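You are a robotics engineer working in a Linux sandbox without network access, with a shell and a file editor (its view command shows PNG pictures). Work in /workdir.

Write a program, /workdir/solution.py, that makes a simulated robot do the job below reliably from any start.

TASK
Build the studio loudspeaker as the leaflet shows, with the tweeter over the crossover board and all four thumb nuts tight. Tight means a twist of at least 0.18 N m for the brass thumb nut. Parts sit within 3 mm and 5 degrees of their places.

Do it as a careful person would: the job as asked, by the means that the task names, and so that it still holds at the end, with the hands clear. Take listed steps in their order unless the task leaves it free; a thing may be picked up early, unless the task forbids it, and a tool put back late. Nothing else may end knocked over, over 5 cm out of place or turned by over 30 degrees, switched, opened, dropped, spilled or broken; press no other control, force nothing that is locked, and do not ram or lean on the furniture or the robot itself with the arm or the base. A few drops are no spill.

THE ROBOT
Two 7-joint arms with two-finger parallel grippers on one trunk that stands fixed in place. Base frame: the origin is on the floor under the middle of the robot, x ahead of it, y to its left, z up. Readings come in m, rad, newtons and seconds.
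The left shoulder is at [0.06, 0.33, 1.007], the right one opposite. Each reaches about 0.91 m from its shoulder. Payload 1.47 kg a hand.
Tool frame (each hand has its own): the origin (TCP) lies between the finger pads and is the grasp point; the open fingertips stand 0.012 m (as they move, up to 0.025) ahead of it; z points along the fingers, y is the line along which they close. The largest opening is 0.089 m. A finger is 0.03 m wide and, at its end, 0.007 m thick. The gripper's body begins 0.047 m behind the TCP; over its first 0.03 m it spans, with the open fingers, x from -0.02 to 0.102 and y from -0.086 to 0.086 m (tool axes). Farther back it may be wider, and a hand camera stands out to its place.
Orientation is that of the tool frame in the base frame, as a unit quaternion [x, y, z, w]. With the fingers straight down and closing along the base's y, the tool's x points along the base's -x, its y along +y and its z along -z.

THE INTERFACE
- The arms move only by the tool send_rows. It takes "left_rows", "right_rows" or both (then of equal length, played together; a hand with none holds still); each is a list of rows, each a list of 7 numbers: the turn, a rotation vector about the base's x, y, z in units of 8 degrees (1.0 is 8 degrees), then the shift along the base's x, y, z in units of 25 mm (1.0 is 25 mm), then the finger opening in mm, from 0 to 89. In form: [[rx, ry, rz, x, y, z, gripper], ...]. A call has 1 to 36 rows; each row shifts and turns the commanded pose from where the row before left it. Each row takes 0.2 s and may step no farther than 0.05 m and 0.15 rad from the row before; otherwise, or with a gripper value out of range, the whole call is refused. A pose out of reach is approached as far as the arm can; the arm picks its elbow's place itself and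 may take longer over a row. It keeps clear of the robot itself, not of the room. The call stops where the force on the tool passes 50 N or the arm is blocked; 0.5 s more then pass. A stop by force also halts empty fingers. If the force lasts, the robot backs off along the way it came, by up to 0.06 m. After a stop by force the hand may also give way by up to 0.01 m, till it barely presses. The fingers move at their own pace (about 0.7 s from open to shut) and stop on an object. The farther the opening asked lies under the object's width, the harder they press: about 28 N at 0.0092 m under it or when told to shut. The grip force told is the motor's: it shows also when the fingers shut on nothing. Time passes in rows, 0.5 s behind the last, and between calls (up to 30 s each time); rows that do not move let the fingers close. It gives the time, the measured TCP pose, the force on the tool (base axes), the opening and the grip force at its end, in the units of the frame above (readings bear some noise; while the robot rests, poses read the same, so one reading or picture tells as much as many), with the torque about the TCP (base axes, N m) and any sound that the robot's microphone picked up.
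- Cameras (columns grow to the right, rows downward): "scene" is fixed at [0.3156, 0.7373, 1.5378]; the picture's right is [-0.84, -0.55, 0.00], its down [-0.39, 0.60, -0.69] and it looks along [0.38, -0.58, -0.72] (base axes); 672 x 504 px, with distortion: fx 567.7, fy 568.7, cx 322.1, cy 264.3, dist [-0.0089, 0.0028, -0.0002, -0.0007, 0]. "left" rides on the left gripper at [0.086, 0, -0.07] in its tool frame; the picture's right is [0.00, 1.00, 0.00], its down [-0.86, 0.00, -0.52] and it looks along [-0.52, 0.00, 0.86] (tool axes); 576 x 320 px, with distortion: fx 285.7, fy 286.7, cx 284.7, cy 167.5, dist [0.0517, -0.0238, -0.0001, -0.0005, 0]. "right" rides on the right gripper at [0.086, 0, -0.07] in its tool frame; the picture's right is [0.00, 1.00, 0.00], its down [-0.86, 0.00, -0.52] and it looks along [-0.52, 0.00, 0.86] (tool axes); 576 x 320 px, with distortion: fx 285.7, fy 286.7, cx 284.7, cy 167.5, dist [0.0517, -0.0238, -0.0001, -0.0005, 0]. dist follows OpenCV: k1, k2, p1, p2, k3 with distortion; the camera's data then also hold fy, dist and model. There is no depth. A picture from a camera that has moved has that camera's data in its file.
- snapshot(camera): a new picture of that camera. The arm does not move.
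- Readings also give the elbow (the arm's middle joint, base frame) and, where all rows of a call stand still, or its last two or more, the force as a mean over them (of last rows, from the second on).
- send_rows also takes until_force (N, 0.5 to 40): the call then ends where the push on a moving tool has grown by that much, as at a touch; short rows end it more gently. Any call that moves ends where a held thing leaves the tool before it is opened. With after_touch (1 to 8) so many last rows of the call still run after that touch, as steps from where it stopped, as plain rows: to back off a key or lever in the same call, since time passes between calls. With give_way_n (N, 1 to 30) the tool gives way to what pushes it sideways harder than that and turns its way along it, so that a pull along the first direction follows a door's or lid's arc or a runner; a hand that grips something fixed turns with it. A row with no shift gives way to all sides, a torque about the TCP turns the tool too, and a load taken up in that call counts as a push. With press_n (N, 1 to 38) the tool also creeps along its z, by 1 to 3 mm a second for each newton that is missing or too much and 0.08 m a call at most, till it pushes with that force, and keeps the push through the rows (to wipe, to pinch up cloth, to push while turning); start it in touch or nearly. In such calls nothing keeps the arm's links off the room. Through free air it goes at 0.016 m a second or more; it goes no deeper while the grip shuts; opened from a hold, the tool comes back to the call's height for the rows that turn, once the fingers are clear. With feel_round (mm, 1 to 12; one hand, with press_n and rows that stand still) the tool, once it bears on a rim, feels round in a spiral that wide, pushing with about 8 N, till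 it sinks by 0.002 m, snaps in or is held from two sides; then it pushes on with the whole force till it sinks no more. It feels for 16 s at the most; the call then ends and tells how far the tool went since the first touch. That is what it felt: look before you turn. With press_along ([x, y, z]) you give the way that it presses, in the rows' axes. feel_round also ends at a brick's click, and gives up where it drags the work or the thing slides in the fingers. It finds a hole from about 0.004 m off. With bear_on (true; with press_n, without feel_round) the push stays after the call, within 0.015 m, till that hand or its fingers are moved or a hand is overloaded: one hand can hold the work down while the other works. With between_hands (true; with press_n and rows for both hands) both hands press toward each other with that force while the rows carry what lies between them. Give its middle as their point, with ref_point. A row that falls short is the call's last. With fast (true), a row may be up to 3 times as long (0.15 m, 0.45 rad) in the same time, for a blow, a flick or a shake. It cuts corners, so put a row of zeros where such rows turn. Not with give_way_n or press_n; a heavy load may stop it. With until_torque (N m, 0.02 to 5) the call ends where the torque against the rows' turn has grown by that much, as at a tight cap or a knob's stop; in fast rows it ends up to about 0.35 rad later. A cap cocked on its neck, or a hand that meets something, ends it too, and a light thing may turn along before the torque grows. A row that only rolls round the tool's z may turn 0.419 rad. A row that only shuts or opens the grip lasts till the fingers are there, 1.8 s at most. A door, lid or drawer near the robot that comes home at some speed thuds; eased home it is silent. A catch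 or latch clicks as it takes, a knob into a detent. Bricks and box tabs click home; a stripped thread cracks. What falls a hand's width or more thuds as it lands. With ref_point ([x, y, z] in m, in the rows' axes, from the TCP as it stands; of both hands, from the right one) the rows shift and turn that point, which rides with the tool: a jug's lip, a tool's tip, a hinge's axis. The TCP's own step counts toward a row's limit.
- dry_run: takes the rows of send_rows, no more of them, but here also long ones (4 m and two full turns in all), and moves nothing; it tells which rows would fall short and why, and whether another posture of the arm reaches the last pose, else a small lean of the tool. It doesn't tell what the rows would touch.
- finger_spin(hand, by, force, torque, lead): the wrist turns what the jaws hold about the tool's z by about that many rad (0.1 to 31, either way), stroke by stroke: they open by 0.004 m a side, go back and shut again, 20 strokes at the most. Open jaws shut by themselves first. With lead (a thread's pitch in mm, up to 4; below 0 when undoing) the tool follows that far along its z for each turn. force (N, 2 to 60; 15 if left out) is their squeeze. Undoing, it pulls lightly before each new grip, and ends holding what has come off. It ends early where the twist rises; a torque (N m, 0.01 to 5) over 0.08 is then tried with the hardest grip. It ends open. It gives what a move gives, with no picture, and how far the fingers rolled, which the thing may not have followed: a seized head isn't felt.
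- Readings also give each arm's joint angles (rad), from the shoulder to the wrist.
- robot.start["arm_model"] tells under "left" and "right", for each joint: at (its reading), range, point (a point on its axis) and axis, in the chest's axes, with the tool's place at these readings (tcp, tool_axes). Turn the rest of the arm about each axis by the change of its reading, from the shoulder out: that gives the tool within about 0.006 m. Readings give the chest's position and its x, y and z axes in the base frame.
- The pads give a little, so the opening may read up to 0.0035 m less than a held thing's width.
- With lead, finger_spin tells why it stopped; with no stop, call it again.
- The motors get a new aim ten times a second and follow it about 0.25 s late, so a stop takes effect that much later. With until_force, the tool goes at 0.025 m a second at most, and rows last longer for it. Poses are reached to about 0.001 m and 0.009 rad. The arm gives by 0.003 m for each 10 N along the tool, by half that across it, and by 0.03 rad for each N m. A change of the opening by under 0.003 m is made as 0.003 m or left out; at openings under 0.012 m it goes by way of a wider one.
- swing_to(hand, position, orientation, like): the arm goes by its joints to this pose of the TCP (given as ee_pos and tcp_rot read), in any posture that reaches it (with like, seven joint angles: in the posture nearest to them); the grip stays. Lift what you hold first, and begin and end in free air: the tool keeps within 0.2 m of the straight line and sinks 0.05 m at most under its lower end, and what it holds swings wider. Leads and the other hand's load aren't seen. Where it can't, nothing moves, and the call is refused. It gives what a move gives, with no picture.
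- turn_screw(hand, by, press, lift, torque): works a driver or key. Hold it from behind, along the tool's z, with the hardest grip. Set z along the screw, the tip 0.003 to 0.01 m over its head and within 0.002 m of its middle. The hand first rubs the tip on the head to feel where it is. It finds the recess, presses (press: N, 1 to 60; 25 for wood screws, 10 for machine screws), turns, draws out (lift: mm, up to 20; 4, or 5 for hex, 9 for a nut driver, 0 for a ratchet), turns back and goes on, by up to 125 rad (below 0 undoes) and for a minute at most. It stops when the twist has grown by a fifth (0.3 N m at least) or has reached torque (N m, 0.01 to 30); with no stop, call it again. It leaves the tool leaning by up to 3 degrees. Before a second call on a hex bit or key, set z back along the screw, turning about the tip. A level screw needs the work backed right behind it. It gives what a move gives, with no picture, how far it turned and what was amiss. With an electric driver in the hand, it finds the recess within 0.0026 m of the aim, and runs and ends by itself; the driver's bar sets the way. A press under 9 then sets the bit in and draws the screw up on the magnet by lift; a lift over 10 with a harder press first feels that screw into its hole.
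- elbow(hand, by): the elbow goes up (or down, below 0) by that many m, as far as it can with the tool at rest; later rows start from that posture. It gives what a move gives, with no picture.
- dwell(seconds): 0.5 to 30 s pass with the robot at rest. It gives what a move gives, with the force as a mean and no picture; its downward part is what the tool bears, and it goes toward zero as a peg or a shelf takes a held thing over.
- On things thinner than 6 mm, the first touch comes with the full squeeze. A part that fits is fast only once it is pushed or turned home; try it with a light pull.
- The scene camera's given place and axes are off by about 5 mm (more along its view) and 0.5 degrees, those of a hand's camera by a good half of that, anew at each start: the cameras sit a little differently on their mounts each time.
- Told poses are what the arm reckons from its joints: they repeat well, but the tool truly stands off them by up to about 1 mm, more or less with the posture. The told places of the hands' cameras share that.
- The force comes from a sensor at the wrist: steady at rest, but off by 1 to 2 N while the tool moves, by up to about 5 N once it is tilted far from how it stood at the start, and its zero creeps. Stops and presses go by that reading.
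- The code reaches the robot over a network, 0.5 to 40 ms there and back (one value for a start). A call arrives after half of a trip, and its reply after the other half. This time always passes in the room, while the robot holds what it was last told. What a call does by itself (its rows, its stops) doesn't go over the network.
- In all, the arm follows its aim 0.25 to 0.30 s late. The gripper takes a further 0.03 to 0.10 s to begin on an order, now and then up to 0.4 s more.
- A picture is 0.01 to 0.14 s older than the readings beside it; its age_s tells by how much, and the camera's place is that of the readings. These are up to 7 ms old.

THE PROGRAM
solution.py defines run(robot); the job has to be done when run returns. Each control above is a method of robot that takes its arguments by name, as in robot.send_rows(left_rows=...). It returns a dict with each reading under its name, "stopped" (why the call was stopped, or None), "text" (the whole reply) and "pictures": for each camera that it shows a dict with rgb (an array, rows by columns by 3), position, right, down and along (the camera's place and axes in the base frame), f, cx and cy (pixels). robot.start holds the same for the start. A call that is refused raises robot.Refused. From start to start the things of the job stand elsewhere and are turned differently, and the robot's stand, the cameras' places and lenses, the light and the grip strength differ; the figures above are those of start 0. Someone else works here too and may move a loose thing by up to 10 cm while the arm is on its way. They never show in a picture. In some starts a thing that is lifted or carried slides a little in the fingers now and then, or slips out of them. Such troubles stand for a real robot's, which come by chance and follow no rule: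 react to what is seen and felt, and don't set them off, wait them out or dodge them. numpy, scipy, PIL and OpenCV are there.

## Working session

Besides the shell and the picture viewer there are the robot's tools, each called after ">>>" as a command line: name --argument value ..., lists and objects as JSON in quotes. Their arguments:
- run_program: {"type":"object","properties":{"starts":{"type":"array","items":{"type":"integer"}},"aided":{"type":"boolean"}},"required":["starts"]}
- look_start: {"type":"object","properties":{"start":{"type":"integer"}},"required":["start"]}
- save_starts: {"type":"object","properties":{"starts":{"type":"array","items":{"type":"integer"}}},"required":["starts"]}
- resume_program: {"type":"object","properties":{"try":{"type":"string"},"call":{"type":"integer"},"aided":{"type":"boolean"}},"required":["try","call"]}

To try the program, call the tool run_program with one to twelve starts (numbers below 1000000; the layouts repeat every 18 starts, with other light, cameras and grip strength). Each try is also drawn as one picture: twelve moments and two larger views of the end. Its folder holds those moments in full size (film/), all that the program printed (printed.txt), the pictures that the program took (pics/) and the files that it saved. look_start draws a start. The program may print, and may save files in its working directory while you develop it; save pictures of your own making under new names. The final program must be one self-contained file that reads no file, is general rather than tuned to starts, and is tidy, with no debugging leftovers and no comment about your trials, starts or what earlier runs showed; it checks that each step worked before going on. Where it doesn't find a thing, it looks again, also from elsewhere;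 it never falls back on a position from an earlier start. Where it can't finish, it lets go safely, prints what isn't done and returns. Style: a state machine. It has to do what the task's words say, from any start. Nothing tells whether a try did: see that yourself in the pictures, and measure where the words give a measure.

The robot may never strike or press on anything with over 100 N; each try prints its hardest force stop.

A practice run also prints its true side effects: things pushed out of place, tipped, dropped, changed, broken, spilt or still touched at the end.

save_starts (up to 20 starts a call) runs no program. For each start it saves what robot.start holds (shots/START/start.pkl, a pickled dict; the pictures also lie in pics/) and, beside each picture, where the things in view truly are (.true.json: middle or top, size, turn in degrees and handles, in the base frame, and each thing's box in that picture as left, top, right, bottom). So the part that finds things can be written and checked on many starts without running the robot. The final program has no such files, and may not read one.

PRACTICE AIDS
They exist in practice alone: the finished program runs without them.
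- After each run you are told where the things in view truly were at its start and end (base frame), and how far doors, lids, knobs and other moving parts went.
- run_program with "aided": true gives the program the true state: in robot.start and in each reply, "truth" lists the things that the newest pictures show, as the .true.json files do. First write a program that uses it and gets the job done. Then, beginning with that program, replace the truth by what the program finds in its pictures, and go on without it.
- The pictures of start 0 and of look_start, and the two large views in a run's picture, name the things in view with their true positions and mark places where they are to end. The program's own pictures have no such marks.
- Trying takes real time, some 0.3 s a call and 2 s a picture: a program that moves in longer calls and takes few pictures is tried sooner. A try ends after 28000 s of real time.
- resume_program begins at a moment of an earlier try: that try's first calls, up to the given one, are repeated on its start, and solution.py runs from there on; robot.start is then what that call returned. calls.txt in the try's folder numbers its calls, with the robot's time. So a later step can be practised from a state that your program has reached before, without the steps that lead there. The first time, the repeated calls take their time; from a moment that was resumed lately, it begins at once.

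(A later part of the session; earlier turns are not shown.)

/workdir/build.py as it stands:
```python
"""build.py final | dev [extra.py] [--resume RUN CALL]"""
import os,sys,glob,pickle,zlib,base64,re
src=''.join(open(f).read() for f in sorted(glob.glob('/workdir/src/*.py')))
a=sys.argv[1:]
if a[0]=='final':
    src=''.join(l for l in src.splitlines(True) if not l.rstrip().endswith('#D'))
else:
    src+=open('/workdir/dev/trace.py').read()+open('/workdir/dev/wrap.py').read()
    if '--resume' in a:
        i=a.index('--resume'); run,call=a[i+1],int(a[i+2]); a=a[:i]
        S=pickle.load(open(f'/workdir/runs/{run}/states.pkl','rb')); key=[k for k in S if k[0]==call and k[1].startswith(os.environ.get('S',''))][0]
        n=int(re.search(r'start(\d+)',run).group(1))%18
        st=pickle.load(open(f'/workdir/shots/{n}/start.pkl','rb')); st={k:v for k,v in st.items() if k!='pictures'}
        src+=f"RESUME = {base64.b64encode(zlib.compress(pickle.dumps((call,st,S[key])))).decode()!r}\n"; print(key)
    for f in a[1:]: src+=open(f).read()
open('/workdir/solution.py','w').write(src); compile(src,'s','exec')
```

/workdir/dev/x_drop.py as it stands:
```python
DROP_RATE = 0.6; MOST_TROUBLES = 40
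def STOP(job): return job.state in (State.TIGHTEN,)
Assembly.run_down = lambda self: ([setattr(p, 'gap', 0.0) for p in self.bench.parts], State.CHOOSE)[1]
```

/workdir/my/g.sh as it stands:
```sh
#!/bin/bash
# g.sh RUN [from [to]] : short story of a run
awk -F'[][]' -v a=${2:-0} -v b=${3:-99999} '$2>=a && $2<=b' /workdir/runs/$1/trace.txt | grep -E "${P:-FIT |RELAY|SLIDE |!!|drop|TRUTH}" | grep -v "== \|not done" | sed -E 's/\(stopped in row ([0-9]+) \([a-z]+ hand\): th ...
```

```bash
cd /workdir && python3 build.py dev dev/x_drop.py && cat dev/trace.py | head -70
```

```text
import pickle, base64, zlib, os, time
np.set_printoptions(precision=4, suppress=True, linewidth=170)
_lines = []; _pics = []; _states = {}; _calls = [0]; _shown = []
QUIET = True
def trace(*a):
    _lines.append(f'[{_calls[0]}] ' + ' '.join(np.array2string(x, precision=4 if np.abs(x).max() < 1.1 and x.size and abs(x.flat[0]) > .3 else 2) if isinstance(x, np.ndarray) else f'{x:.4g}' if isinstance(x, float) else str(x) for x in a))
    if not QUIET: __builtins_print(_lines[-1])
__builtins_print = say = print
def describe(m):
    a = split_attitude((m.thing.pose @ m.grasp).R); c = split_attitude((m.target @ m.grasp).R)
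    return (f'{"FIT" if m.seat else "SLIDE" if m.route else "RELAY"} {m.thing.kind.name} ({m.thing.pose.p[0]:.3f},{m.thing.pose.p[1]:.3f},t{m.thing.pose.tilt/DEG:.0f}) {m.hand.side} '
            f'g{m.thing.kind.grips.index(m.grip)} h{a[0]/DEG:.0f}/{norm(a[1])/DEG:.0f}>h{c[0]/DEG:.0f}/{norm(c[1])/DEG:.0f} ease {m.ease*1e3:.1f} to ({m.target.p[0]:.3f},{m.target.p[1]:.3f},t{m.target.tilt/DEG:.0f})')
def shown(picture, kind, pose, screens=()):
    s = picture.edges(kind, pose, screens)
    for t in sorted(getattr(picture, 'entry', {}).get('truth') or [], key=lambda t: norm(t['centre'] - pose.p)):
        if kind.name in t['name']:
            _lines[-1] += f"   ERR {np.round((pose.apply(UP * (.124 if kind is CABINET else kind.height) / 2) - t['centre']) / MM, 1)} t{t['tilt']}"; break
    if hasattr(picture, 'entry'): picture.entry['dots'].append(picture.project(pose.apply(s[:, :3]))); picture.entry['fits'].append((kind.name, pose.p, pose.R))
KINDS = {k.name: k for k in (KIT_BOARD, CABINET, *LEAFLET_ORDER)}
def _enc(x):
    if isinstance(x, Pose): return ('P', x.p, x.R, next((i for i, s in enumerate(NUT_SEATS) if s is x), None))
    if isinstance(x, Grip): return ('G', *[(k.name, k.grips.index(x)) for k in KINDS.values() if x in k.grips][0])
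    if isinstance(x, (list, tuple)): return ('L', [_enc(v) for v in x])
    return ('V', x)
def _dec(x):
    if x[0] == 'P': return NUT_SEATS[x[3]] if x[3] is not None else Pose(x[1], x[2])
    if x[0] == 'G': return KINDS[x[1]].grips[x[2]]
    if x[0] == 'L': return tuple(_dec(v) for v in x[1])
    return x[1]
def checkpoint(job):
    b = job.bench; things = [b.board, b.cabinet, *b.parts]; m = job.move
    _states[_calls[0], job.state.name] = dict(
        things=[{k: _enc(v) for k, v in vars(t).items() if k != 'kind'} for t in things],
        hands=[{k: _enc(v) for k, v in vars(h).items() if k not in ('robot',)} for h in pickle_hands(job)],
        move=m and dict({k: _enc(v) for k, v in vars(m).items() if k not in ('hand', 'thing')}, hand=job.hands.index(m.hand), thing=things.index(m.thing)),
        job={k: v for k, v in vars(job).items() if isinstance(v, (int, float))}, state=job.state.name, hand=job.hands.index(job.hand))
    _states[_calls[0], job.state.name] = pickle.loads(pickle.dumps(_states[_calls[0], job.state.name]))
    trace('==', job.state.name)
    if STOP(job): job.state = State.DONE; raise StopIteration
def pickle_hands(job): return job.hands
def STOP(job): return False
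def restore(job, s):
    b = job.bench; things = [b.board, b.cabinet, *b.parts]
    for t, d in zip(things, s['things']):
        for k, v in d.items(): setattr(t, k, _dec(v))
    for k, y in ((BAFFLE, 275), (FACE_PLATE, -275)):
        if b.board.pose and not b.part(k).rails: b.part(k).rails = b.board.pose @ place(79, y, 16)
    for h, d in zip(job.hands, s['hands']):
        for k, v in d.items():
            if k not in ('parked', 'drawn_in'): setattr(h, k, _dec(v))
    if s['move']:
        d = dict(s['move']); hand, thing = job.hands[d.pop('hand')], things[d.pop('thing')]
        job.move = Move(hand=hand, thing=thing, **{k: _dec(v) for k, v in d.items()})
    vars(job).update(s['job']); job.state = State[s['state']]
    job.hand = job.hands[s['hand']] if 'hand' in s else job.move.hand if job.move else job.hands[0]
def note_drop(thing, point, pictures):
    if not pictures or not hasattr(pictures[-1], 'entry'): return
    pictures[-1].entry['drop'] = (thing.kind.name, point, [p.entry['tag'] for p in pictures])
    seen = {(t['name'], tuple(t['centre'])): t for p in pictures for t in p.entry['truth'] or [] if thing.kind.name in t['name']}
    trace('  drop', thing.kind.name, point, [p.entry['tag'] for p in pictures], [(t['centre'], t['tilt']) for t in sorted(seen.values(), key=lambda t: norm((t['centre'] - point)[:2]))][:1])
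```

>>> run_program --starts '[57,58,59,61]' --aided true

```text
start 57: the program ran to its end; ended at 1230 s after 415 calls; force stops 0; side effects: none; picture: runs/031_start57/film.png
truly, at the start (base frame, m): crossover board middle [0.504, 0.233, 0.769], turned 174.0 degrees; damping block middle [0.535, -0.027, 0.767], turned 79.0 degrees; baffle board middle [0.735, 0.295, 0.774], turned -90.0 degrees; woofer middle [0.564, 0.439, 0.784], turned 75.0 degrees; tweeter middle [0.578, -0.363, 0.769], turned 87.0 degrees; bass port tube middle [0.521, 0.142, 0.78], turned -154.0 degrees; loudspeaker face plate middle [0.735, -0.255, 0.772], turned -90.0 degrees; brass thumb nut middle [0.604, 0.261, 0.761], turned 152.0 degrees; brass thumb nut middle [0.564, 0.047, 0.761], turned 37.0 degrees; brass thumb nut middle [0.618, -0.11, 0.761], turned 3.0 degrees; brass thumb nut middle [0.589, 0.155, 0.761], turned -115.0 degrees; loudspeaker kit board middle [0.655, 0.02, 0.754], turned -90.0 degrees; loudspeaker cabinet middle [0.717, 0.02, 0.814], turned -90.0 degrees
truly, at the end (base frame, m): crossover board middle [0.626, -0.06, 0.79], turned -91.0 degrees; damping block middle [0.636, 0.042, 0.779], turned 90.0 degrees; baffle board middle [0.735, 0.295, 0.774], turned -90.0 degrees; woofer middle [0.564, 0.439, 0.784], turned 75.0 degrees; tweeter middle [0.578, -0.363, 0.769], turned 87.0 degrees; bass port tube middle [0.523, 0.18, 0.78], turned 165.0 degrees; loudspeaker face plate middle [0.735, -0.255, 0.772], turned -90.0 degrees; brass thumb nut middle [0.604, 0.261, 0.761], turned 152.0 degrees; brass thumb nut middle [0.517, -0.206, 0.761], turned -8.0 degrees; brass thumb nut middle [0.599, -0.214, 0.761], turned 12.0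 degrees; brass thumb nut middle [0.59, 0.167, 0.761], turned -131.0 degrees; blue patch lead middle [0.805, 0.639, 0.743]; cassette pack middle [0.725, -0.75, 0.775], turned -87.0 degrees; effects pedal box middle [0.637, -0.77, 0.764], turned -94.0 degrees; address label middle [0.87, -0.71, 0.815], turned -90.0 degrees; blue patch plug middle [0.781, 0.767, 0.747], turned -9.0 degrees
[91] set_down: the held thing has slipped out
[115] set_down: the held thing has slipped out
[154] fit: the held thing has slipped out
[178] fit: the held thing has slipped out
[228] choose: no way to go on was found
[248] choose: no way to go on was found
[268] choose: no way to go on was found
[288] choose: no way to go on was found
[308] choose: no way to go on was found
[328] choose: no way to go on was found
[348] choose: no way to go on was found
[368] choose: no way to go on was found
[388] choose: no way to go on was found
[408] choose: no way to go on was found
[408] not done: the crossover board is not in its place
[408] not done: the baffle board is not in its place
[408] not done: the woofer is not in its place
[408] not done: the tweeter is not in its place
[408] not done: the bass port tube is not in its place
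[408] not done: the face plate is not in its place
[408] not done: the thumb nut is not in its place
[408] not done: the thumb nut is not in its place
[408] not done: the thumb nut is not in its place
[408] not done: the thumb nut is not in its place
[408] not done: the thumb nuts are not all tight
calls 415 pics 140 cpu 719

start 58: the program ran to its end; ended at 698 s after 292 calls; force stops 0; side effects: spk crossover on the floor; picture: runs/031_start58/film.png
truly, at the start (base frame, m): crossover board middle [0.563, 0.22, 0.769], turned -90.0 degrees; damping block middle [0.547, -0.141, 0.767], turned 9.0 degrees; baffle board middle [0.735, 0.295, 0.774], turned -90.0 degrees; woofer middle [0.516, 0.428, 0.784], turned 126.0 degrees; tweeter middle [0.619, -0.349, 0.769], turned -3.0 degrees; bass port tube middle [0.57, 0.054, 0.78], turned 23.0 degrees; loudspeaker face plate middle [0.735, -0.255, 0.772], turned -90.0 degrees; brass thumb nut middle [0.622, -0.145, 0.761], turned 142.0 degrees; brass thumb nut middle [0.512, -0.265, 0.761], turned -118.0 degrees; brass thumb nut middle [0.487, 0.073, 0.761], turned 65.0 degrees; brass thumb nut middle [0.487, 0.172, 0.761], turned 132.0 degrees; loudspeaker kit board middle [0.655, 0.02, 0.754], turned -90.0 degrees; loudspeaker cabinet middle [0.717, 0.02, 0.814], turned -90.0 degrees
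truly, at the end (base frame, m): crossover board middle [0.332, 0.156, 0.017], turned -13.0 degrees; damping block middle [0.639, 0.043, 0.779], turned 90.0 degrees; baffle board middle [0.735, 0.295, 0.774], turned -90.0 degrees; woofer middle [0.516, 0.428, 0.784], turned 126.0 degrees; tweeter middle [0.619, -0.349, 0.769], turned -3.0 degrees; bass port tube middle [0.592, -0.234, 0.78], turned -1.0 degrees; loudspeaker face plate middle [0.735, -0.255, 0.772], turned -90.0 degrees; brass thumb nut middle [0.517, -0.189, 0.761], turned 142.0 degrees; brass thumb nut middle [0.512, -0.265, 0.761], turned -118.0 degrees; brass thumb nut middle [0.486, 0.073, 0.761], turned 65.0 degrees; brass thumb nut middle [0.487, 0.172, 0.761], turned 132.0 degrees; blue patch lead middle [0.805, 0.639, 0.743]; cassette pack middle [0.725, -0.75, 0.775], turned -87.0 degrees; effects pedal box middle [0.637, -0.77, 0.764], turned -94.0 degrees; address label middle [0.87, -0.71, 0.815], turned -90.0 degrees
[74] set_down: the held thing has slipped out
[98] set_down: the held thing has slipped out
[198] fit: the held thing has slipped out
[285] not done: the crossover board is not in its place
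[285] not done: the baffle board is not in its place
[285] not done: the woofer is not in its place
[285] not done: the tweeter is not in its place
[285] not done: the bass port tube is not in its place
[285] not done: the face plate is not in its place
[285] not done: the thumb nut is not in its place
[285] not done: the thumb nut is not in its place
[285] not done: the thumb nut is not in its place
[285] not done: the thumb nut is not in its place
[285] not done: the thumb nuts are not all tight
calls 292 pics 88 cpu 169

start 59: the program ran to its end; ended at 647 s after 372 calls; force stops 0; side effects: none; picture: runs/031_start59/film.png
truly, at the start (base frame, m): crossover board middle [0.534, 0.278, 0.769], turned -180.0 degrees; damping block middle [0.533, -0.393, 0.767], turned 45.0 degrees; baffle board middle [0.735, 0.295, 0.774], turned -90.0 degrees; woofer middle [0.523, 0.434, 0.784], turned -134.0 degrees; tweeter middle [0.612, -0.285, 0.769], turned -95.0 degrees; bass port tube middle [0.486, -0.029, 0.78], turned 21.0 degrees; loudspeaker face plate middle [0.735, -0.255, 0.772], turned -90.0 degrees; brass thumb nut middle [0.546, 0.078, 0.761], turned -123.0 degrees; brass thumb nut middle [0.617, -0.084, 0.761], turned 25.0 degrees; brass thumb nut middle [0.563, -0.064, 0.761], turned 83.0 degrees; brass thumb nut middle [0.488, -0.099, 0.761], turned -50.0 degrees; loudspeaker kit board middle [0.655, 0.02, 0.754], turned -90.0 degrees; loudspeaker cabinet middle [0.717, 0.02, 0.814], turned -90.0 degrees
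truly, at the end (base frame, m): crossover board middle [0.534, 0.278, 0.769], turned -180.0 degrees; damping block middle [0.544, -0.158, 0.78], turned 53.0 degrees; baffle board middle [0.735, 0.295, 0.774], turned -90.0 degrees; woofer middle [0.523, 0.434, 0.784], turned -134.0 degrees; tweeter middle [0.612, -0.285, 0.769], turned -95.0 degrees; bass port tube middle [0.486, -0.029, 0.78], turned 21.0 degrees; loudspeaker face plate middle [0.735, -0.255, 0.772], turned -90.0 degrees; brass thumb nut middle [0.518, 0.185, 0.761], turned -114.0 degrees; brass thumb nut middle [0.518, -0.189, 0.761], turned 40.0 degrees; brass thumb nut middle [0.592, -0.19, 0.761], turned 70.0 degrees; brass thumb nut middle [0.488, -0.099, 0.761], turned -50.0 degrees; cassette pack middle [0.725, -0.75, 0.775], turned -87.0 degrees; effects pedal box middle [0.637, -0.77, 0.764], turned -94.0 degrees; address label middle [0.87, -0.71, 0.815], turned -90.0 degrees
fell short)
[300] recover: the left arm did not get where it was sent (it fell short)
[303] recover: the left arm did not get where it was sent (it fell short)
[306] recover: the left arm did not get where it was sent (it fell short)
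[309] recover: the left arm did not get where it was sent (it fell short)
[312] recover: the left arm did not get where it was sent (it fell short)
[315] recover: the left arm did not get where it was sent (it fell short)
[318] recover: the left arm did not get where it was sent (it fell short)
[321] recover: the left arm did not get where it was sent (it fell short)
[324] recover: the left arm did not get where it was sent (it fell short)
[327] recover: the left arm did not get where it was sent (it fell short)
[330] recover: the left arm did not get where it was sent (it fell short)
[333] recover: the left arm did not get where it was sent (it fell short)
[336] recover: the left arm did not get where it was sent (it fell short)
[339] recover: the left arm did not get where it was sent (it fell short)
[342] recover: the left arm did not get where it was sent (it fell short)
[345] recover: the left arm did not get where it was sent (it fell short)
[348] recover: the left arm did not get where it was sent (it fell short)
[351] recover: the left arm did not get where it was sent (it fell short)
[354] recover: the left arm did not get where it was sent (it fell short)
[357] recover: the left arm did not get where it was sent (it fell short)
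[360] recover: the left arm did not get where it was sent (it fell short)
[363] recover: the left arm did not get where it was sent (it fell short)
[366] recover: the left arm did not get where it was sent (it fell short)
[369] recover: the left arm did not get where it was sent (it fell short)
[369] not done: the damping block is not in its place
[369] not done: the crossover board is not in its place
[369] not done: the baffle board is not in its place
[369] not done: the woofer is not in its place
[369] not done: the tweeter is not in its place
[369] not done: the bass port tube is not in its place
[369] not done: the face plate is not in its place
[369] not done: the thumb nut is not in its place
[369] not done: the thumb nut is not in its place
[369] not done: the thumb nut is not in its place
[369] not done: the thumb nut is not in its place
[369] not done: the thumb nuts are not all tight
[372] finish: the left arm did not get where it was sent (it fell short)
calls 372 pics 69 cpu 122

start 61: the program ran to its end; ended at 763 s after 318 calls; force stops 0; side effects: none; picture: runs/031_start61/film.png
truly, at the start (base frame, m): crossover board middle [0.563, 0.27, 0.769], turned -90.0 degrees; damping block middle [0.527, -0.097, 0.767], turned -116.0 degrees; baffle board middle [0.735, 0.345, 0.774], turned -90.0 degrees; woofer middle [0.565, 0.41, 0.784], turned -90.0 degrees; tweeter middle [0.612, -0.201, 0.769], turned 146.0 degrees; bass port tube middle [0.828, 0.185, 0.78], turned -175.0 degrees; loudspeaker face plate middle [0.735, -0.205, 0.772], turned -90.0 degrees; brass thumb nut middle [0.58, 0.033, 0.761], turned -46.0 degrees; brass thumb nut middle [0.482, -0.237, 0.761], turned -70.0 degrees; brass thumb nut middle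 [0.485, -0.188, 0.761], turned 123.0 degrees; brass thumb nut middle [0.508, 0.039, 0.761], turned 94.0 degrees; loudspeaker kit board middle [0.655, 0.07, 0.754], turned -90.0 degrees; loudspeaker cabinet middle [0.717, 0.07, 0.814], turned -90.0 degrees
truly, at the end (base frame, m): crossover board middle [0.563, 0.27, 0.769], turned -90.0 degrees; damping block middle [0.619, 0.09, 0.808], turned -70.0 degrees; baffle board middle [0.735, 0.345, 0.774], turned -90.0 degrees; woofer middle [0.565, 0.41, 0.784], turned -90.0 degrees; tweeter middle [0.612, -0.201, 0.769], turned 146.0 degrees; bass port tube middle [0.828, 0.185, 0.78], turned -175.0 degrees; loudspeaker face plate middle [0.735, -0.205, 0.772], turned -90.0 degrees; brass thumb nut middle [0.545, -0.154, 0.761], turned -69.0 degrees; brass thumb nut middle [0.482, -0.237, 0.761], turned -70.0 degrees; brass thumb nut middle [0.485, -0.188, 0.761], turned 123.0 degrees; brass thumb nut middle [0.547, -0.304, 0.761], turned 50.0 degrees; cassette pack middle [0.725, -0.7, 0.775], turned -87.0 degrees; effects pedal box middle [0.637, -0.72, 0.764], turned -94.0 degrees; label feeder middle [0.896, -0.66, 0.777], turned -90.0 degrees
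[50] fit: the held thing has slipped out
[75] set_down: the held thing has slipped out
[99] set_down: the held thing has slipped out
[191] choose: no way to go on was found
[212] choose: no way to go on was found
[224] choose: no way to go on was found
[236] choose: no way to go on was found
[248] choose: no way to go on was found
[260] choose: no way to go on was found
[272] choose: no way to go on was found
[284] choose: no way to go on was found
[296] choose: no way to go on was found
[308] choose: no way to go on was found
[312] not done: the damping block is not in its place
[312] not done: the crossover board is not in its place
[312] not done: the baffle board is not in its place
[312] not done: the woofer is not in its place
[312] not done: the tweeter is not in its place
[312] not done: the bass port tube is not in its place
[312] not done: the face plate is not in its place
[312] not done: the thumb nut is not in its place
[312] not done: the thumb nut is not in its place
[312] not done: the thumb nut is not in its place
[312] not done: the thumb nut is not in its place
[312] not done: the thumb nuts are not all tight
calls 318 pics 92 cpu 233
```

```bash
cd /workdir && for s in 57 58 59 61; do echo "=== $s"; P="FIT |RELAY|SLIDE |!!|drop|found|check|missed" W=170 my/g.sh 031_start$s | head -42; done
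```

```text
=== 57
[32] FIT damping block (0.535,-0.026,t0) left g0 h-11/8>h0/8 ease 11.3 to (0.717,0.064,t0)
[58] check 0.79 345 [-0.17 0.05 -0.11] [0.07 0.15 0.04] ERR [-0.7 -0.3 -1.1] t0 ERR [-0.7 -0.3 -1.1] t0 ERR [-0.7 -0.3 -1.1] t0
[58] RELAY thumb nut (0.564,0.047,t0) right g0 h60/0>h15/0 ease 13.5 to (0.517,-0.205,t0)
[79] RELAY thumb nut (0.617,-0.109,t0) right g0 h-0/8>h15/8 ease 11.2 to (0.592,-0.250,t0)
[91] !! set_down: the held thing has slipped out
[103] drop thumb nut [ 0.5984 -0.2148 0.7671] truth [0.599, -0.214, 0.761], 0)]
[103] found L 0.79 [ 0.5984 -0.2129 0.7521] 0 ERR [-0.6 1.1 0.1] t0
[103] RELAY thumb nut (0.588,0.155,t0) left g0 h30/0>h-15/0 ease 12.6 to (0.591,0.185,t0)
[115] !! set_down: the held thing has slipped out
[127] drop thumb nut [0.5899 0.1695 0.7671] truth [0.59, 0.167, 0.761], 0)]
[127] found R 0.83 [0.589 0.1677 0.7506] 0 ERR [-1. 0.7 -1.4] t0
[127] SLIDE cabinet (0.716,0.020,t0) left g0 h-90/0>h-90/0 ease 11.8 to (0.634,-0.004,t0)
[141] FIT crossover board (0.504,0.233,t0) left g0 h9/0>h-75/0 ease 9.8 to (0.635,-0.053,t0)
[154] !! fit: the held thing has slipped out
[166] drop crossover board [0.514 0.0692 0.7671] truth [0.488, 0.109, 0.769], 0)]
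[166] found L 0.64 [0.488 0.1094 0.752 ] 0 ERR [-0. 0.4 0. ] t0
[166] FIT crossover board (0.488,0.109,t0) right g0 h27/0>h105/0 ease 10.9 to (0.635,-0.053,t0)
[178] !! fit: the held thing has slipped out
[190] drop crossover board [ 0.6286 -0.0514 0.7779] truth [0.626, -0.06, 0.79], 13)]
[190] found F 0.56 [ 0.4702 -0.12 0.8067] 114 ERR [-163.9 -46.8 9.8] t13
[199] drop crossover board [ 0.4621 -0.1068 0.7551] truth [0.626, -0.06, 0.79], 13)]
[219] drop crossover board [ 0.4447 -0.0851 0.7551] truth [0.626, -0.06, 0.79], 13)]
[219] found F 0.45 [ 0.622 -0.0672 0.7984] 34 ERR [ 5.3 -5.8 22.6] t13
[228] drop crossover board [ 0.6313 -0.0658 0.7779] truth [0.626, -0.06, 0.79], 13)]
[228] found F 0.57 [ 0.6223 -0.0584 0.7738] 12 ERR [-0. 1.5 0.4] t13
[228] !! choose: no way to go on was found
[240] drop crossover board [ 0.6283 -0.0586 0.7779] truth [0.626, -0.06, 0.79], 13)]
[240] found F 0.56 [ 0.6221 -0.0586 0.7737] 12 ERR [-0.2 1.3 0.3] t13
[248] drop crossover board [ 0.6258 -0.0587 0.7779] truth [0.626, -0.06, 0.79], 13)]
[248] found F 0.54 [ 0.6224 -0.0586 0.7739] 12 ERR [0. 1.3 0.5] t13
[248] !! choose: no way to go on was found
[260] drop crossover board [ 0.6284 -0.0587 0.7779] truth [0.626, -0.06, 0.79], 13)]
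[260] found F 0.57 [ 0.6223 -0.0583 0.7739] 12 ERR [-0. 1.6 0.5] t13
[268] drop crossover board [ 0.626 -0.0584 0.7779] truth [0.626, -0.06, 0.79], 13)]
[268] found F 0.55 [ 0.6223 -0.0585 0.774 ] 12 ERR [-0. 1.4 0.6] t13
[268] !! choose: no way to go on was found
[280] drop crossover board [ 0.6283 -0.0587 0.7779] truth [0.626, -0.06, 0.79], 13)]
[280] found F 0.57 [ 0.6223 -0.0585 0.774 ] 12 ERR [-0. 1.4 0.6] t13
[288] drop crossover board [ 0.626 -0.0586 0.7779] truth [0.626, -0.06, 0.79], 13)]
[288] found F 0.57 [ 0.6222 -0.0585 0.7738] 12 ERR [-0.1 1.5 0.4] t13
[288] !! choose: no way to go on was found
[300] drop crossover board [ 0.6283 -0.0586 0.7779] truth [0.626, -0.06, 0.79], 13)]
=== 58
[32] FIT damping block (0.546,-0.141,t0) left g0 h-81/8>h-0/8 ease 11.2 to (0.716,0.063,t0)
[63] check 0.87 348 [ 0.6316 -0.9317 -0.3243] [-0.1 0.15 -0.19] ERR [-1. -0.8 -0.9] t0 ERR [-1. -0.8 -0.9] t0 ERR [-1. -0.8 -0.9] t0
[63] RELAY bass port tube (0.570,0.053,t0) right g0 h15/0>h15/0 ease 13.5 to (0.591,-0.234,t0)
[74] !! set_down: the held thing has slipped out
[87] drop bass port tube [0.565 0.0173 0.7662] truth [0.567, 0.028, 0.78], 0)]
[87] found L 0.79 [0.5667 0.0275 0.7512] 0 ERR [-0.3 -0.5 -0.3] t0
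[87] RELAY bass port tube (0.567,0.028,t0) right g0 h30/0>h15/0 ease 13.6 to (0.591,-0.234,t0)
[98] !! set_down: the held thing has slipped out
[110] drop bass port tube [ 0.5712 -0.0484 0.7662] truth [0.57, -0.032, 0.78], 0)]
[110] found R 0.73 [ 0.5696 -0.0313 0.7504] 0 ERR [-0.4 0.7 -1.1] t0
[110] RELAY bass port tube (0.570,-0.031,t0) right g0 h30/0>h15/0 ease 13.6 to (0.591,-0.234,t0)
[124] drop bass port tube [ 0.5694 -0.0317 0.7662] truth [0.544, 0.062, 0.78], 0)]
[124] found R 0.72 [0.5432 0.0622 0.7506] 0 ERR [-0.8 0.2 -0.9] t0
[133] drop bass port tube [0.5432 0.0622 0.7662] truth [0.544, 0.062, 0.78], 0)]
[133] found L 0.75 [0.5442 0.0618 0.7512] 0 ERR [ 0.2 -0.2 -0.3] t0
[133] RELAY bass port tube (0.544,0.062,t0) right g0 h45/0>h15/0 ease 13.6 to (0.591,-0.234,t0)
[152] RELAY thumb nut (0.621,-0.145,t0) right g0 h15/0>h15/0 ease 13.3 to (0.516,-0.189,t0)
[171] SLIDE cabinet (0.716,0.019,t0) left g0 h-90/0>h-90/0 ease 11.8 to (0.633,-0.003,t0)
[187] FIT crossover board (0.563,0.219,t0) left g0 h-75/0>h-75/0 ease 8.7 to (0.638,-0.052,t0)
[198] !! fit: the held thing has slipped out
[210] drop crossover board [0.5438 0.0948 0.7662] truth [0.332, 0.156, 0.017], 180)]
[210] found L 0.33 [0.3447 0.1139 0.7392] 0 ERR [ 12.7 -42.1 739.2] t180
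[219] drop crossover board [0.3447 0.1139 0.7542] truth [0.332, 0.156, 0.017], 180)]
[240] drop crossover board [ 0.4444 -0.0882 0.7542] truth [0.332, 0.156, 0.017], 180)]
[240] found F 0.3 [0.3762 0.0608 0.7766] 118 ERR [ 37.4 -108.5 751.5] t180
[249] drop crossover board [0.3694 0.0475 0.7542] truth [0.332, 0.156, 0.017], 180)]
=== 59
[32] RELAY thumb nut (0.617,-0.084,t0) right g0 h-0/8>h15/8 ease 8.4 to (0.517,-0.190,t0)
[51] RELAY thumb nut (0.563,-0.064,t0) right g0 h90/0>h15/0 ease 13.0 to (0.592,-0.190,t0)
[65] drop thumb nut [ 0.5632 -0.0644 0.7673] truth [0.585, -0.008, 0.761], 0)]
[65] found L 0.83 [ 0.5848 -0.0084 0.7523] 0 ERR [-0.2 -0.4 0.3] t0
[73] drop thumb nut [ 0.5848 -0.0084 0.7673] truth [0.585, -0.008, 0.761], 0)]
[73] found L 0.83 [ 0.5851 -0.0085 0.7523] 0 ERR [ 0.1 -0.5 0.3] t0
[73] RELAY thumb nut (0.585,-0.008,t0) right g0 h45/8>h15/8 ease 11.5 to (0.592,-0.190,t0)
[82] !! take: the held thing has slipped out
[91] RELAY thumb nut (0.584,-0.009,t0) right g0 h45/8>h15/8 ease 11.6 to (0.592,-0.190,t0)
[101] !! set_down: the held thing has slipped out
[113] drop thumb nut [ 0.5911 -0.1534 0.7673] truth [0.591, -0.141, 0.761], 0)]
[113] found L 0.83 [ 0.5906 -0.1411 0.7523] 0 ERR [-0.4 -0.1 0.3] t0
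[113] RELAY thumb nut (0.591,-0.141,t0) right g0 h0/0>h15/0 ease 13.5 to (0.592,-0.190,t0)
[131] RELAY thumb nut (0.547,0.078,t0) right g0 h45/0>h45/0 ease 13.6 to (0.502,0.050,t0)
[147] !! set_down: the held thing has slipped out
[160] drop thumb nut [0.5079 0.0537 0.7673] truth [0.522, 0.062, 0.761], 0)]
[160] found R 0.82 [0.5224 0.0624 0.7508] 0 ERR [ 0.4 0.4 -1.2] t0
[160] RELAY thumb nut (0.522,0.062,t0) left g0 h-30/0>h-15/0 ease 13.6 to (0.517,0.185,t0)
[171] !! set_down: the held thing has slipped out
[183] drop thumb nut [0.5188 0.1415 0.7673] truth [0.52, 0.13, 0.761], 0)]
[183] found R 0.79 [0.5198 0.1301 0.7505] 0 ERR [-0.2 0.1 -1.5] t0
[183] RELAY thumb nut (0.520,0.130,t0) left g0 h-30/0>h-15/0 ease 13.6 to (0.517,0.185,t0)
[201] SLIDE cabinet (0.717,0.020,t0) left g0 h-90/0>h-90/0 ease 11.7 to (0.634,0.004,t0)
[217] FIT damping block (0.533,-0.393,t0) right g0 h-45/8>h-0/8 ease 11.3 to (0.639,0.050,t0)
[228] !! fit: the held thing has slipped out
[240] drop damping block [ 0.5342 -0.1231 0.7673] truth [0.535, -0.131, 0.776], 11)]
[240] found F 0.83 [ 0.5327 -0.1299 0.7624] 11 ERR [-0. -0.5 1.1] t11
[240] RELAY damping block (0.533,-0.130,t11) left g0 h-33/48>h-45/59 ease -3.6 to (0.547,-0.370,t0)
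[253] !! set_down: the held thing has slipped out
[258] missed None [ -14.2 -101.7 -12.3] [-4.25 -6.89 -5.74]
[258] !! search: (it fell short)
[260] missed None [ -1.5 -0.9 -15.4] [ 0. -0.12 -0.11]
[261] missed None [ -1.8 -0.6 -11.9] [-0.13 -0.46 -0.1 ]
[261] !! recover: (it fell short)
[263] missed None [ -1.4 -0.2 -16.3] [-0.01 -0.11 0. ]
[264] missed None [ -2.1 -0.7 -13.1] [ 0.1 -0.23 0.02]
[264] !! recover: (it fell short)
[266] missed None [ -1.3 -0.3 -15.2] [-0.13 -0.22 0. ]
[267] missed None [ -2.4 0.1 -11.9] [ 0.3189 -0.4738 0.0396]
[267] !! recover: (it fell short)
[269] missed None [ -1. -0.6 -15.4] [-0.3638 -0.3329 -0.0182]
[270] missed None [ -2.4 -0.2 -12.6] [-0.3638 -0.3329 -0.0182]
=== 61
[37] FIT damping block (0.526,-0.096,t0) left g0 h-26/8>h-0/8 ease 11.6 to (0.717,0.113,t0)
[50] !! fit: the held thing has slipped out
[62] drop damping block [0.6809 0.1076 0.7788] truth [0.73, 0.122, 0.813], 126)]
[62] found F 0.84 [0.7409 0.1273 0.8031] 55 ERR [ 0.5 -1.1 -1.3] t126
[62] RELAY damping block (0.741,0.127,t55) right g0 h31/48>h-0/7 ease 2.2 to (0.546,-0.095,t0)
[75] !! set_down: the held thing has slipped out
[88] drop damping block [0.7079 0.117 0.7788] truth [0.721, 0.122, 0.809], 138)]
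[88] found F 0.83 [0.7322 0.1245 0.7958] 42 ERR [ 1.6 -0.6 -2.1] t138
[88] RELAY thumb nut (0.580,0.032,t0) right g0 h135/0>h-0/0 ease 11.9 to (0.576,-0.305,t0)
[99] !! set_down: the held thing has slipped out
[111] drop thumb nut [ 0.5612 -0.132 0.7668] truth [0.563, -0.116, 0.761], 0)]
[111] found L 0.83 [ 0.5627 -0.116 0.7518] 0 ERR [-0.3 0. -0.2] t0
[111] RELAY thumb nut (0.508,0.039,t0) right g0 h45/0>h-0/0 ease 13.6 to (0.546,-0.305,t0)
[129] SLIDE cabinet (0.717,0.069,t0) left g0 h-90/0>h-90/0 ease 12.4 to (0.617,0.046,t0)
[155] RELAY thumb nut (0.563,-0.116,t0) left g0 h-60/0>h-45/0 ease 12.7 to (0.546,-0.155,t0)
[175] SLIDE cabinet (0.621,0.049,t0) right g0 h90/0>h90/0 ease 12.7 to (0.617,0.030,t0)
[191] !! choose: no way to go on was found
[204] drop damping block [0.7155 0.1191 0.7668] truth [0.619, 0.09, 0.808], 139)]
[204] found F 0.76 [0.6287 0.0924 0.7958] 42 ERR [ 0.4 -1.1 -1. ] t139
[212] drop damping block [0.6194 0.0889 0.7789] truth [0.619, 0.09, 0.808], 139)]
[212] found F 0.78 [0.6288 0.0925 0.7957] 42 ERR [ 0.4 -1. -1.1] t139
[212] !! choose: no way to go on was found
[224] drop damping block [0.6126 0.0864 0.7789] truth [0.619, 0.09, 0.808], 139)]
[224] found F 0.8 [0.6287 0.0926 0.7957] 42 ERR [ 0.3 -0.9 -1.1] t139
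[224] !! choose: no way to go on was found
[236] drop damping block [0.6125 0.0866 0.7789] truth [0.619, 0.09, 0.808], 139)]
[236] found F 0.81 [0.6285 0.0926 0.7955] 42 ERR [ 0.1 -0.8 -1.3] t139
[236] !! choose: no way to go on was found
[248] drop damping block [0.6123 0.0867 0.7789] truth [0.619, 0.09, 0.808], 139)]
[248] found F 0.8 [0.6288 0.0926 0.7956] 42 ERR [ 0.4 -0.9 -1.2] t139
[248] !! choose: no way to go on was found
[260] drop damping block [0.6126 0.0866 0.7789] truth [0.619, 0.09, 0.808], 139)]
[260] found F 0.8 [0.6287 0.0927 0.7957] 42 ERR [ 0.4 -0.8 -1.1] t139
[260] !! choose: no way to go on was found
[272] drop damping block [0.6126 0.0866 0.7789] truth [0.619, 0.09, 0.808], 139)]
[272] found F 0.81 [0.6287 0.0925 0.7956] 42 ERR [ 0.3 -0.8 -1.2] t139
[272] !! choose: no way to go on was found
[284] drop damping block [0.6125 0.0867 0.7789] truth [0.619, 0.09, 0.808], 139)]
[284] found F 0.83 [0.6288 0.0927 0.7956] 42 ERR [ 0.5 -0.9 -1.2] t139
[284] !! choose: no way to go on was found
[296] drop damping block [0.6127 0.0864 0.7789] truth [0.619, 0.09, 0.808], 139)]
[296] found F 0.8 [0.6285 0.0927 0.7957] 42 ERR [ 0.2 -0.9 -1.1] t139
```

```bash
cd /workdir && cat src/12_parts.py
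```

```text
# ------------------------------------------------------------ shapes of things

@dataclass(frozen=True)
class Solid:
    """An upright box (half sizes hx, hy) or cylinder (radius r), in metres."""
    x: float
    y: float
    z0: float
    z1: float
    hx: float = 0.0
    hy: float = 0.0
    r: float = 0.0

    def side_distance(self, points):
        out = np.abs(points[..., :2] - (self.x, self.y)) - (self.hx, self.hy)
        return norm(np.maximum(out, 0)) + np.minimum(out.max(-1), 0) - self.r

    def distance(self, points):
        """Signed distance to the solid with all that lies under it."""
        side, over = self.side_distance(points), points[..., 2] - self.z1
        return np.hypot(np.maximum(side, 0), np.maximum(over, 0)) + np.minimum(np.maximum(side, over), 0)

    def crossing(self, eye, points, grow):
        """Where each sight line enters and leaves the solid: 0 is the eye and 1 the point."""
        start, way = eye - (self.x, self.y, (self.z0 + self.z1) / 2), points - eye + 1e-12
        half = np.array([self.hx + self.r, self.hy + self.r, (self.z1 - self.z0) / 2]) + grow
        bounds = np.stack([(-half - start) / way, (half - start) / way])
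        enter, leave = bounds.min(0).max(-1), bounds.max(0).min(-1)
        if self.r:
            square = (way[..., :2] ** 2).sum(-1)
            middle = -(way[..., :2] @ start[:2]) / square
            spread = np.sqrt(np.maximum(middle ** 2 - (start[:2] @ start[:2] - half[0] ** 2) / square, 0))
            enter, leave = np.maximum(enter, middle - spread), np.minimum(leave, middle + spread)
        return enter, leave

    def rims(self):
        if self.r:
            return np.vstack([circle_edge(self.x, self.y, z, self.r) for z in (self.z0, self.z1)])
        return np.vstack([box_edge(self.x, self.y, z, self.hx, self.hy) for z in (self.z0, self.z1)])

    def corners(self):
        angles = np.arange(20) * 18 * DEG
        feet = (self.r * np.stack([np.cos(angles), np.sin(angles)], 1) if self.r
                else np.array(list(product((-self.hx, self.hx), (-self.hy, self.hy)))))
        return np.array([(self.x + x, self.y + y, z) for x, y in feet for z in (self.z0, self.z1)])

    def flanks(self, eye):
        """The upright lines that can bound the solid in a picture taken from `eye`."""
        if self.r:
            sight = eye[:2] - (self.x, self.y)
            aside = np.arccos(min(self.r / norm(sight), 1.0))
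            feet = [self.r * level(bearing(sight) + s * aside)[:2] for s in (-1, 1)]
        else:
            feet = [(a * self.hx, b * self.hy) for a in (-1, 1) for b in (-1, 1)]
        return np.vstack([line_edge((self.x + x, self.y + y, self.z0), (self.x + x, self.y + y, self.z1))
                          for x, y in feet])

    def skin(self, spacing=6 * MM):
        """Points all over the solid's surface."""
        if self.r:
            heights = np.linspace(self.z0, self.z1, 2 + int((self.z1 - self.z0) / spacing))
            return np.vstack([circle_edge(self.x, self.y, z, self.r)[:, :3] for z in heights])
        spans = [(self.x - self.hx, self.x + self.hx), (self.y - self.hy, self.y + self.hy), (self.z0, self.z1)]
        grid = np.stack(np.meshgrid(*[np.linspace(a, b, 2 + int((b - a) / spacing)) for a, b in spans]), -1)
        outer = np.ones(grid.shape[:3], bool)
        outer[1:-1, 1:-1, 1:-1] = False
        return grid[outer]


def line_edge(a, b):
    """Edge samples: rows of point and tangent."""
    a, b = np.array(a), np.array(b)
    count = int(np.clip(norm(b - a) / (2.5 * MM), 1, 64))
    along = (np.arange(count)[:, None] + 1) / (count + 1)
    return np.hstack([a + along * (b - a), np.tile((b - a) / norm(b - a), (count, 1))])


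def circle_edge(x, y, z, r):
    angle = np.linspace(0, 2 * np.pi, int(np.clip(r / (0.4 * MM), 14, 64)), endpoint=False)
    cos, sin = np.cos(angle), np.sin(angle)
    return np.stack([x + r * cos, y + r * sin, z + 0 * cos, -sin, cos, 0 * cos], 1)


def box_edge(x, y, z, hx, hy):
    corners = [(x - hx, y - hy, z), (x + hx, y - hy, z), (x + hx, y + hy, z), (x - hx, y + hy, z)]
    return np.vstack([line_edge(corners[i - 1], corners[i]) for i in range(4)])


# The five helpers below take millimetres.

def drum(r, z0, z1, x=0, y=0):
    return Solid(x * MM, y * MM, z0 * MM, z1 * MM, r=r * MM)


def slab(hx, hy, z0, z1, x=0, y=0):
    return Solid(x * MM, y * MM, z0 * MM, z1 * MM, hx * MM, hy * MM)


def ring(r, z, x=0, y=0):
    return circle_edge(x * MM, y * MM, z * MM, r * MM)


def frame(hx, hy, z, x=0, y=0):
    return box_edge(x * MM, y * MM, z * MM, hx * MM, hy * MM)


def place(x, y, z):
    return Pose.flat(x * MM, y * MM, z * MM)


@dataclass(frozen=True)
class Patch:
    """A region of a thing, at one height, that has a colour or lacks it."""
    colour: str
    z: float
    inside: tuple
    outside: tuple = ()
    present: bool = True


@dataclass(frozen=True, eq=False)
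class Grip:
    """A way to pinch a thing."""
    width: float
    pose: Pose                   # midway between the pads; the fingers close across its z and come down it
    headings: tuple = ()         # the ways that the hand may face about that z; none for any
    ledge: float = 0.007         # how far past the pads' middle the corners of the fingers may go
    play: float = 0.016          # how much wider the fingers come in
    drawback: float = 0.0        # how much more room it must offer to be chosen over a firmer one


@dataclass(frozen=True, eq=False)
class Kind:
    """A sort of thing. Its origin is the middle of its foot."""
    name: str
    solids: tuple
    marks: tuple = ()            # sharp edges on its faces
    sunk_marks: tuple = ()       # the same in shallow hollows of its top
    walls: tuple = ()            # the upper edges of walls that go down to its foot, with the thing on their left
    outline: tuple = None        # the solids whose outline is fitted too, if not all of them
    blur: float = 1.0            # how loosely its edges tell its place
    patches: tuple = ()
    colours: tuple = ()
    symmetry: float = 0.0        # the turn after which it looks the same; 0 for round things
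    tilts: tuple = (0,)          # in degrees, at which it can lie on a level surface
    most_tilt: float = 180
    grips: tuple = ()            # it is fitted with the first of them
    most_slant: float = 26       # in degrees, of the fingers against it while it is fitted
    seat: Pose = None            # its place in the cabinet
    entry: float = 0.0           # how far over its place it can first touch
    let_go: tuple = (-3, 4)      # the least and the greatest height over its place, in mm, at which it is let go

    @property
    def height(self):
        return max(s.z1 for s in self.solids)

    @property
    def radius(self):
        return max(np.hypot(abs(s.x) + s.hx, abs(s.y) + s.hy) + s.r for s in self.solids)

    @property
    def middle(self):
        """The point on its axis at the height at which it is gripped."""
        return UP * (self.grips[0].pose.p[2] if self.grips else 0)

    @property
    def centre(self):
        return UP * self.height / 2

    @cached_property
    def rims(self):
        return np.vstack([solid.rims()[:, :3] for solid in self.solids])

    @cached_property
    def hulls(self):
        """Sets of points whose convex hulls make up its silhouette."""
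        return [solid.corners() for solid in self.solids]

    def stood(self, R):
        """The pose at which it stands, turned by R, on the level of the origin and with its centre over that."""
        return Pose(np.r_[-(R @ self.centre)[:2], -(self.rims @ R[2]).min()], R)

    def rests(self, tilt):
        """The turns at which it can lie on a level surface at one of its tilts."""
        yaws = np.arange(0, 2 * np.pi if tilt % 180 else self.symmetry or 0.1, 15 * DEG)
        return [turn(yaw * UP) @ turn((0, tilt * DEG, 0)) for yaw in yaws]

    @cached_property
    def leanings(self):
        """Turns spread evenly over all those at which it can lean on other things."""
        tilts = np.arange(0, self.most_tilt + 1, 18 if self.most_tilt > 60 else 10) * DEG
        ways = [tilt * level(way) for tilt in tilts for way in np.linspace(0, 2 * np.pi, 1 + int(18 * np.sin(tilt)), False)]
        return [turn(way) @ turn(yaw * UP) for way in ways for yaw in np.arange(0, self.symmetry or 0.1, 20 * DEG)]


STUDS = [(x, y) for x in (56, -56) for y in (96, -96)]
WOOFER_HOLE, TWEETER_HOLE, PORT_HOLE = (0, 38), (23, -56), (-33, -56)
BRIDGE = np.subtract(TWEETER_HOLE, WOOFER_HOLE)
FINGER_HALF_WIDTH, PAD_DEPTH = 15, 5 * MM
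LENGTHWAYS, CROSSWAYS = np.array([0, np.pi]), np.array([0.5, -0.5]) * np.pi
ON_ITS_SIDE, UPSIDE_DOWN = (Pose(np.zeros(3), turn((0, tilt, 0))) for tilt in (np.pi / 2, np.pi))


def plate_kind(name, colour, thickness, radii, z, **more):
    """A plate is held by the bridge between its woofer and tweeter holes, which is near its middle.

    Where that can't be had, it is taken less deeply, or by a strip beside its woofer hole.
    """
    holes = list(zip(radii, (WOOFER_HOLE, TWEETER_HOLE, PORT_HOLE)))
    near, far = (np.sqrt(r ** 2 - FINGER_HALF_WIDTH ** 2) for r in radii[:2])
    width = norm(BRIDGE) - near - far
    x, y = WOOFER_HOLE + BRIDGE / norm(BRIDGE) * (near + width / 2)
    top = thickness * MM
    bridge = Grip(width * MM, place(x, y, 3), tuple(bearing(BRIDGE) + CROSSWAYS), ledge=0.009, play=0.006)
    strips = [Grip((70 - near) * MM, place(side * (70 + near) / 2, WOOFER_HOLE[1], 3), tuple(CROSSWAYS), 0.009, 0.012, 4 * MM)
              for side in (-1, 1)]
    shallow = [replace(grip, pose=grip.pose.raised(2.5 * MM + top / 4), ledge=PAD_DEPTH, drawback=grip.drawback + 3 * MM)
               for grip in (bridge, *strips)]
    return Kind(
        name, (slab(70, 110, 0, thickness),), outline=(), symmetry=2 * np.pi, most_tilt=60,
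        marks=tuple(ring(3.6, thickness, *at) for at in STUDS),
        walls=(frame(70, 110, thickness), *(ring(r, thickness, *at) * (1, 1, 1, -1, -1, -1) for r, at in holes)),
        patches=(Patch(colour, top, (slab(67, 107, 0, 0),), tuple(drum(r + 3, 0, 0, *at) for r, at in holes)),
                 Patch(colour, top, tuple(drum(r - 5, 0, 0, *at) for r, at in holes[:1]), present=False),
                 Patch(colour, top, tuple(drum(r - 8, 0, 0, *at) for r, at in holes[1:]), present=False),
                 Patch(colour, top, (slab(82, 122, 0, 0),), (slab(75, 115, 0, 0),), present=False)),
        seat=place(0, 0, z), entry=(124 - z) * MM, grips=(bridge, *strips, *shallow), **more)


KIT_BOARD = Kind(
    "kit board", marks=(frame(175, 450, 0),), outline=(), symmetry=np.pi,
    solids=(slab(175, 450, -12, 0), drum(11, 0, 14, -92, 110), drum(39, 0, 9, -90, 340),
            *(slab(52, 5, 0, 16, 80, y) for y in (-367, -183, 183, 367))))
TABLE = slab(2000, 2000, -40, -12)
STUD_SOLIDS = tuple(drum(3, 86, 123, *at) for at in STUDS)
CABINET_BULK = slab(70, 110, 0, 124)
BAY_EDGES = (frame(55.1, 34.6, 20, y=44), frame(51.2, 29.4, 20, y=44))
CABINET = Kind(
    "cabinet", symmetry=np.pi, outline=STUD_SOLIDS,
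    solids=(slab(70, 110, 0, 12), *(slab(6, 110, 0, 86, x=x) for x in (-64, 64)),
            *(slab(70, 6, 0, 86, y=y) for y in (-104, 104)), *STUD_SOLIDS,
            *(slab(5, 5, 0, 85, x, y) for x in (-53, 53) for y in (-93, 93))),
    marks=(frame(69.8, 109.8, 86), frame(58.4, 98.2, 86), *BAY_EDGES),
    patches=(Patch("wood", 0.086, (slab(68, 108, 0, 0),), (slab(50, 90, 0, 0),)),
             Patch("wood", 0.086, (slab(82, 122, 0, 0),), (slab(72, 112, 0, 0),), present=False)),
    grips=(Grip(0.012, place(-64, 0, 63), tuple(CROSSWAYS), play=0.02),))
BLOCK_BAY = replace(CABINET, marks=BAY_EDGES, outline=())      # tells which way round the cabinet stands
BLOCK = Kind(
    "damping block", (slab(49.7, 27.7, 1.5, 28.5), slab(48.2, 26.2, 0, 30)), blur=6, symmetry=np.pi,
    seat=place(0, 44, 12), entry=0.008, let_go=(3, 6), most_slant=10, most_tilt=90, colours=("grey",),
    grips=(Grip(0.056, place(0, 0, 26), tuple(LENGTHWAYS), ledge=0.012),))
CROSSOVER = Kind(
    "crossover board", (slab(43, 32, 0, 3), drum(16.9, 3, 34), *(slab(19.2, 4.5, 3, 11, y=y) for y in (-24.5, 24.5))),
    symmetry=np.pi, seat=place(0, -52, 12), entry=0.012, colours=("circuit", "brass", "copper", "steel"),
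    marks=(ring(3.6, 3, x=34), ring(3.6, 3, x=-34), ring(16.9, 34)),
    grips=(Grip(0.034, place(0, 0, 28), ledge=0.012),))
BAFFLE = plate_kind("baffle board", "wood", 12, (44.3, 21.7, 16.7), 86, colours=("tan",))
FACE_PLATE = plate_kind("face plate", "white", 8, (46.8, 24, 18), 101, let_go=(10.5, 17.5), colours=("grey",))
WOOFER = Kind(
    "woofer", (drum(30, 0, 14), drum(43.5, 31, 40.5), drum(51.9, 40.5, 43), drum(10, 30, 55), drum(4, 55, 64)),
    sunk_marks=(ring(35.9, 42.5),), seat=place(*WOOFER_HOLE, 58), entry=0.040, colours=("steel", "brass"),
    tilts=(0, 62, 156), grips=(Grip(0.0215, place(0, 0, 49), ledge=0.005), Grip(0.060, place(0, 0, 7) @ UPSIDE_DOWN)))
TWEETER = Kind(
    "tweeter", (drum(20.1, 0, 20.5), drum(27.8, 20.5, 23), drum(22.7, 23, 35)),
    seat=place(*TWEETER_HOLE, 78), entry=0.020, colours=("steel",),
    tilts=(0, 69, 180), grips=(Grip(0.046, place(0, 0, 31), ledge=0.006), Grip(0.0405, place(0, 0, 7) @ UPSIDE_DOWN, ledge=0.012)))
PORT = Kind(
    "bass port tube", (drum(15.9, 0, 43), drum(21, 43, 44.5), drum(16.6, 44.5, 57)),
    marks=(ring(16.4, 57),), sunk_marks=(ring(13, 55),), seat=place(*PORT_HOLE, 56), entry=0.042, colours=("steel",),
    tilts=(0, 83, 180), grips=(Grip(0.034, place(0, 0, 53.5)), Grip(0.032, place(0, 0, 20) @ UPSIDE_DOWN, ledge=0.021)))
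NUT = Kind(
    "thumb nut", (drum(7.5, 0, 6.3), drum(12.5, 6.3, 18)), marks=(ring(3.25, 18), ring(3.25, 0)),
    colours=("brass",), entry=0.015, let_go=(2.5, 9.5), most_slant=3, tilts=(0, 90, 180),
    grips=(Grip(0.025, place(0, 0, 12), ledge=np.inf), Grip(0.018, place(0, 0, 9) @ ON_ITS_SIDE, tuple(CROSSWAYS), np.inf)))
THREAD_PITCH, THREAD_LENGTH = 1.0 * MM, 5.7 * MM
NUT_SEATS = [place(*at, 109) for at in STUDS]
PLATES = (BAFFLE, FACE_PLATE)
PRESS_SPOTS = MM * np.array([(0, 98, 0), (0, -95, 0), (52, -15, 0), (-52, -15, 0)])       # clear of the plates' holes
LEAFLET_ORDER = (BLOCK, CROSSOVER, BAFFLE, WOOFER, TWEETER, PORT, FACE_PLATE, NUT, NUT, NUT, NUT)


@dataclass(eq=False)
class Thing:
    kind: Kind
    pose: Pose = None            # None while it is not known where it lies
    seat: Pose = None            # where it sits in the cabinet, once it does
    rails: Pose = None           # where a plate is put back
    look_at: np.ndarray = None   # where it has to be looked for, if it is not where it was thought to be
    gap: float = 0.0             # how far a nut on its stud still stands over its seat
    slips: int = 0               # how often the fingers have turned it without the twist rising enough
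    relays: int = 0              # how often it has been brought to another spot on the board
    presses: int = 0             # how often a plate has been pressed down its studs
    doubts: int = 0              # how often it has not looked as expected since it was last held
    failed: tuple = ()           # the tool's axes in the grasps that did not work

    @property
    def middle(self):
        return self.pose.apply(self.kind.middle)

    def lose(self, point):
        """The cabinet keeps its pose as a rough one, since the parts in it go by that."""
        self.look_at = point
        if self.kind is not CABINET:
            self.pose, self.seat, self.gap = None, None, 0.0

    def covers(self, point):
        pose, solids = self.body()
        return any(solid.side_distance(pose.local(point)) < 0 for solid in solids)

    def body(self):
        """A pose with upright solids that hold the thing."""
        if self.pose.tilt < 20 * DEG:
            return self.pose, self.kind.solids
        level_pose = Pose.flat(*self.pose.p, bearing(self.pose.R[:, 2]))
        rims = level_pose.local(self.pose.apply(self.kind.rims)) / MM
        low, high = rims.min(0), rims.max(0)
        return level_pose, (slab(*(high - low)[:2] / 2, low[2], high[2], *(high + low)[:2] / 2),)


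def turned(kind, pose):
    """All the poses in which a thing fills the same place."""
    yaws = np.arange(0, 6, kind.symmetry) if kind.symmetry else np.arange(0, 360, 15) * DEG
    return [pose @ Pose.flat(0, 0, 0, yaw) for yaw in yaws]


def hand_solids(opening):
    """The gripper with its camera as boxes in the tool frame, the fingers first."""
    half, tip = opening / 2 / MM, tip_ahead(opening) / MM
    knuckle = 57 - 0.3 * half
    steps = [(10, 7, 5, 0), (15, 7, 17, 5), (15, 12, 40, 17), (12, 0.43 * knuckle, 47, 40),
             (12, 0.6 * knuckle, 55, 47), (12, 0.8 * knuckle, 62, 55), (8, knuckle, 90, 62)]
    fingers = [slab(hx, thick / 2, tip - back, tip - front, y=side * (half + thick / 2))
               for hx, thick, back, front in steps for side in (-1, 1)]
    return (*fingers, slab(25, 50, -77, -47, x=4), slab(38, 54, -150, -77),
            slab(16, 18, -100, -55, x=86), slab(18, 18, -125, -80, x=-39))
```

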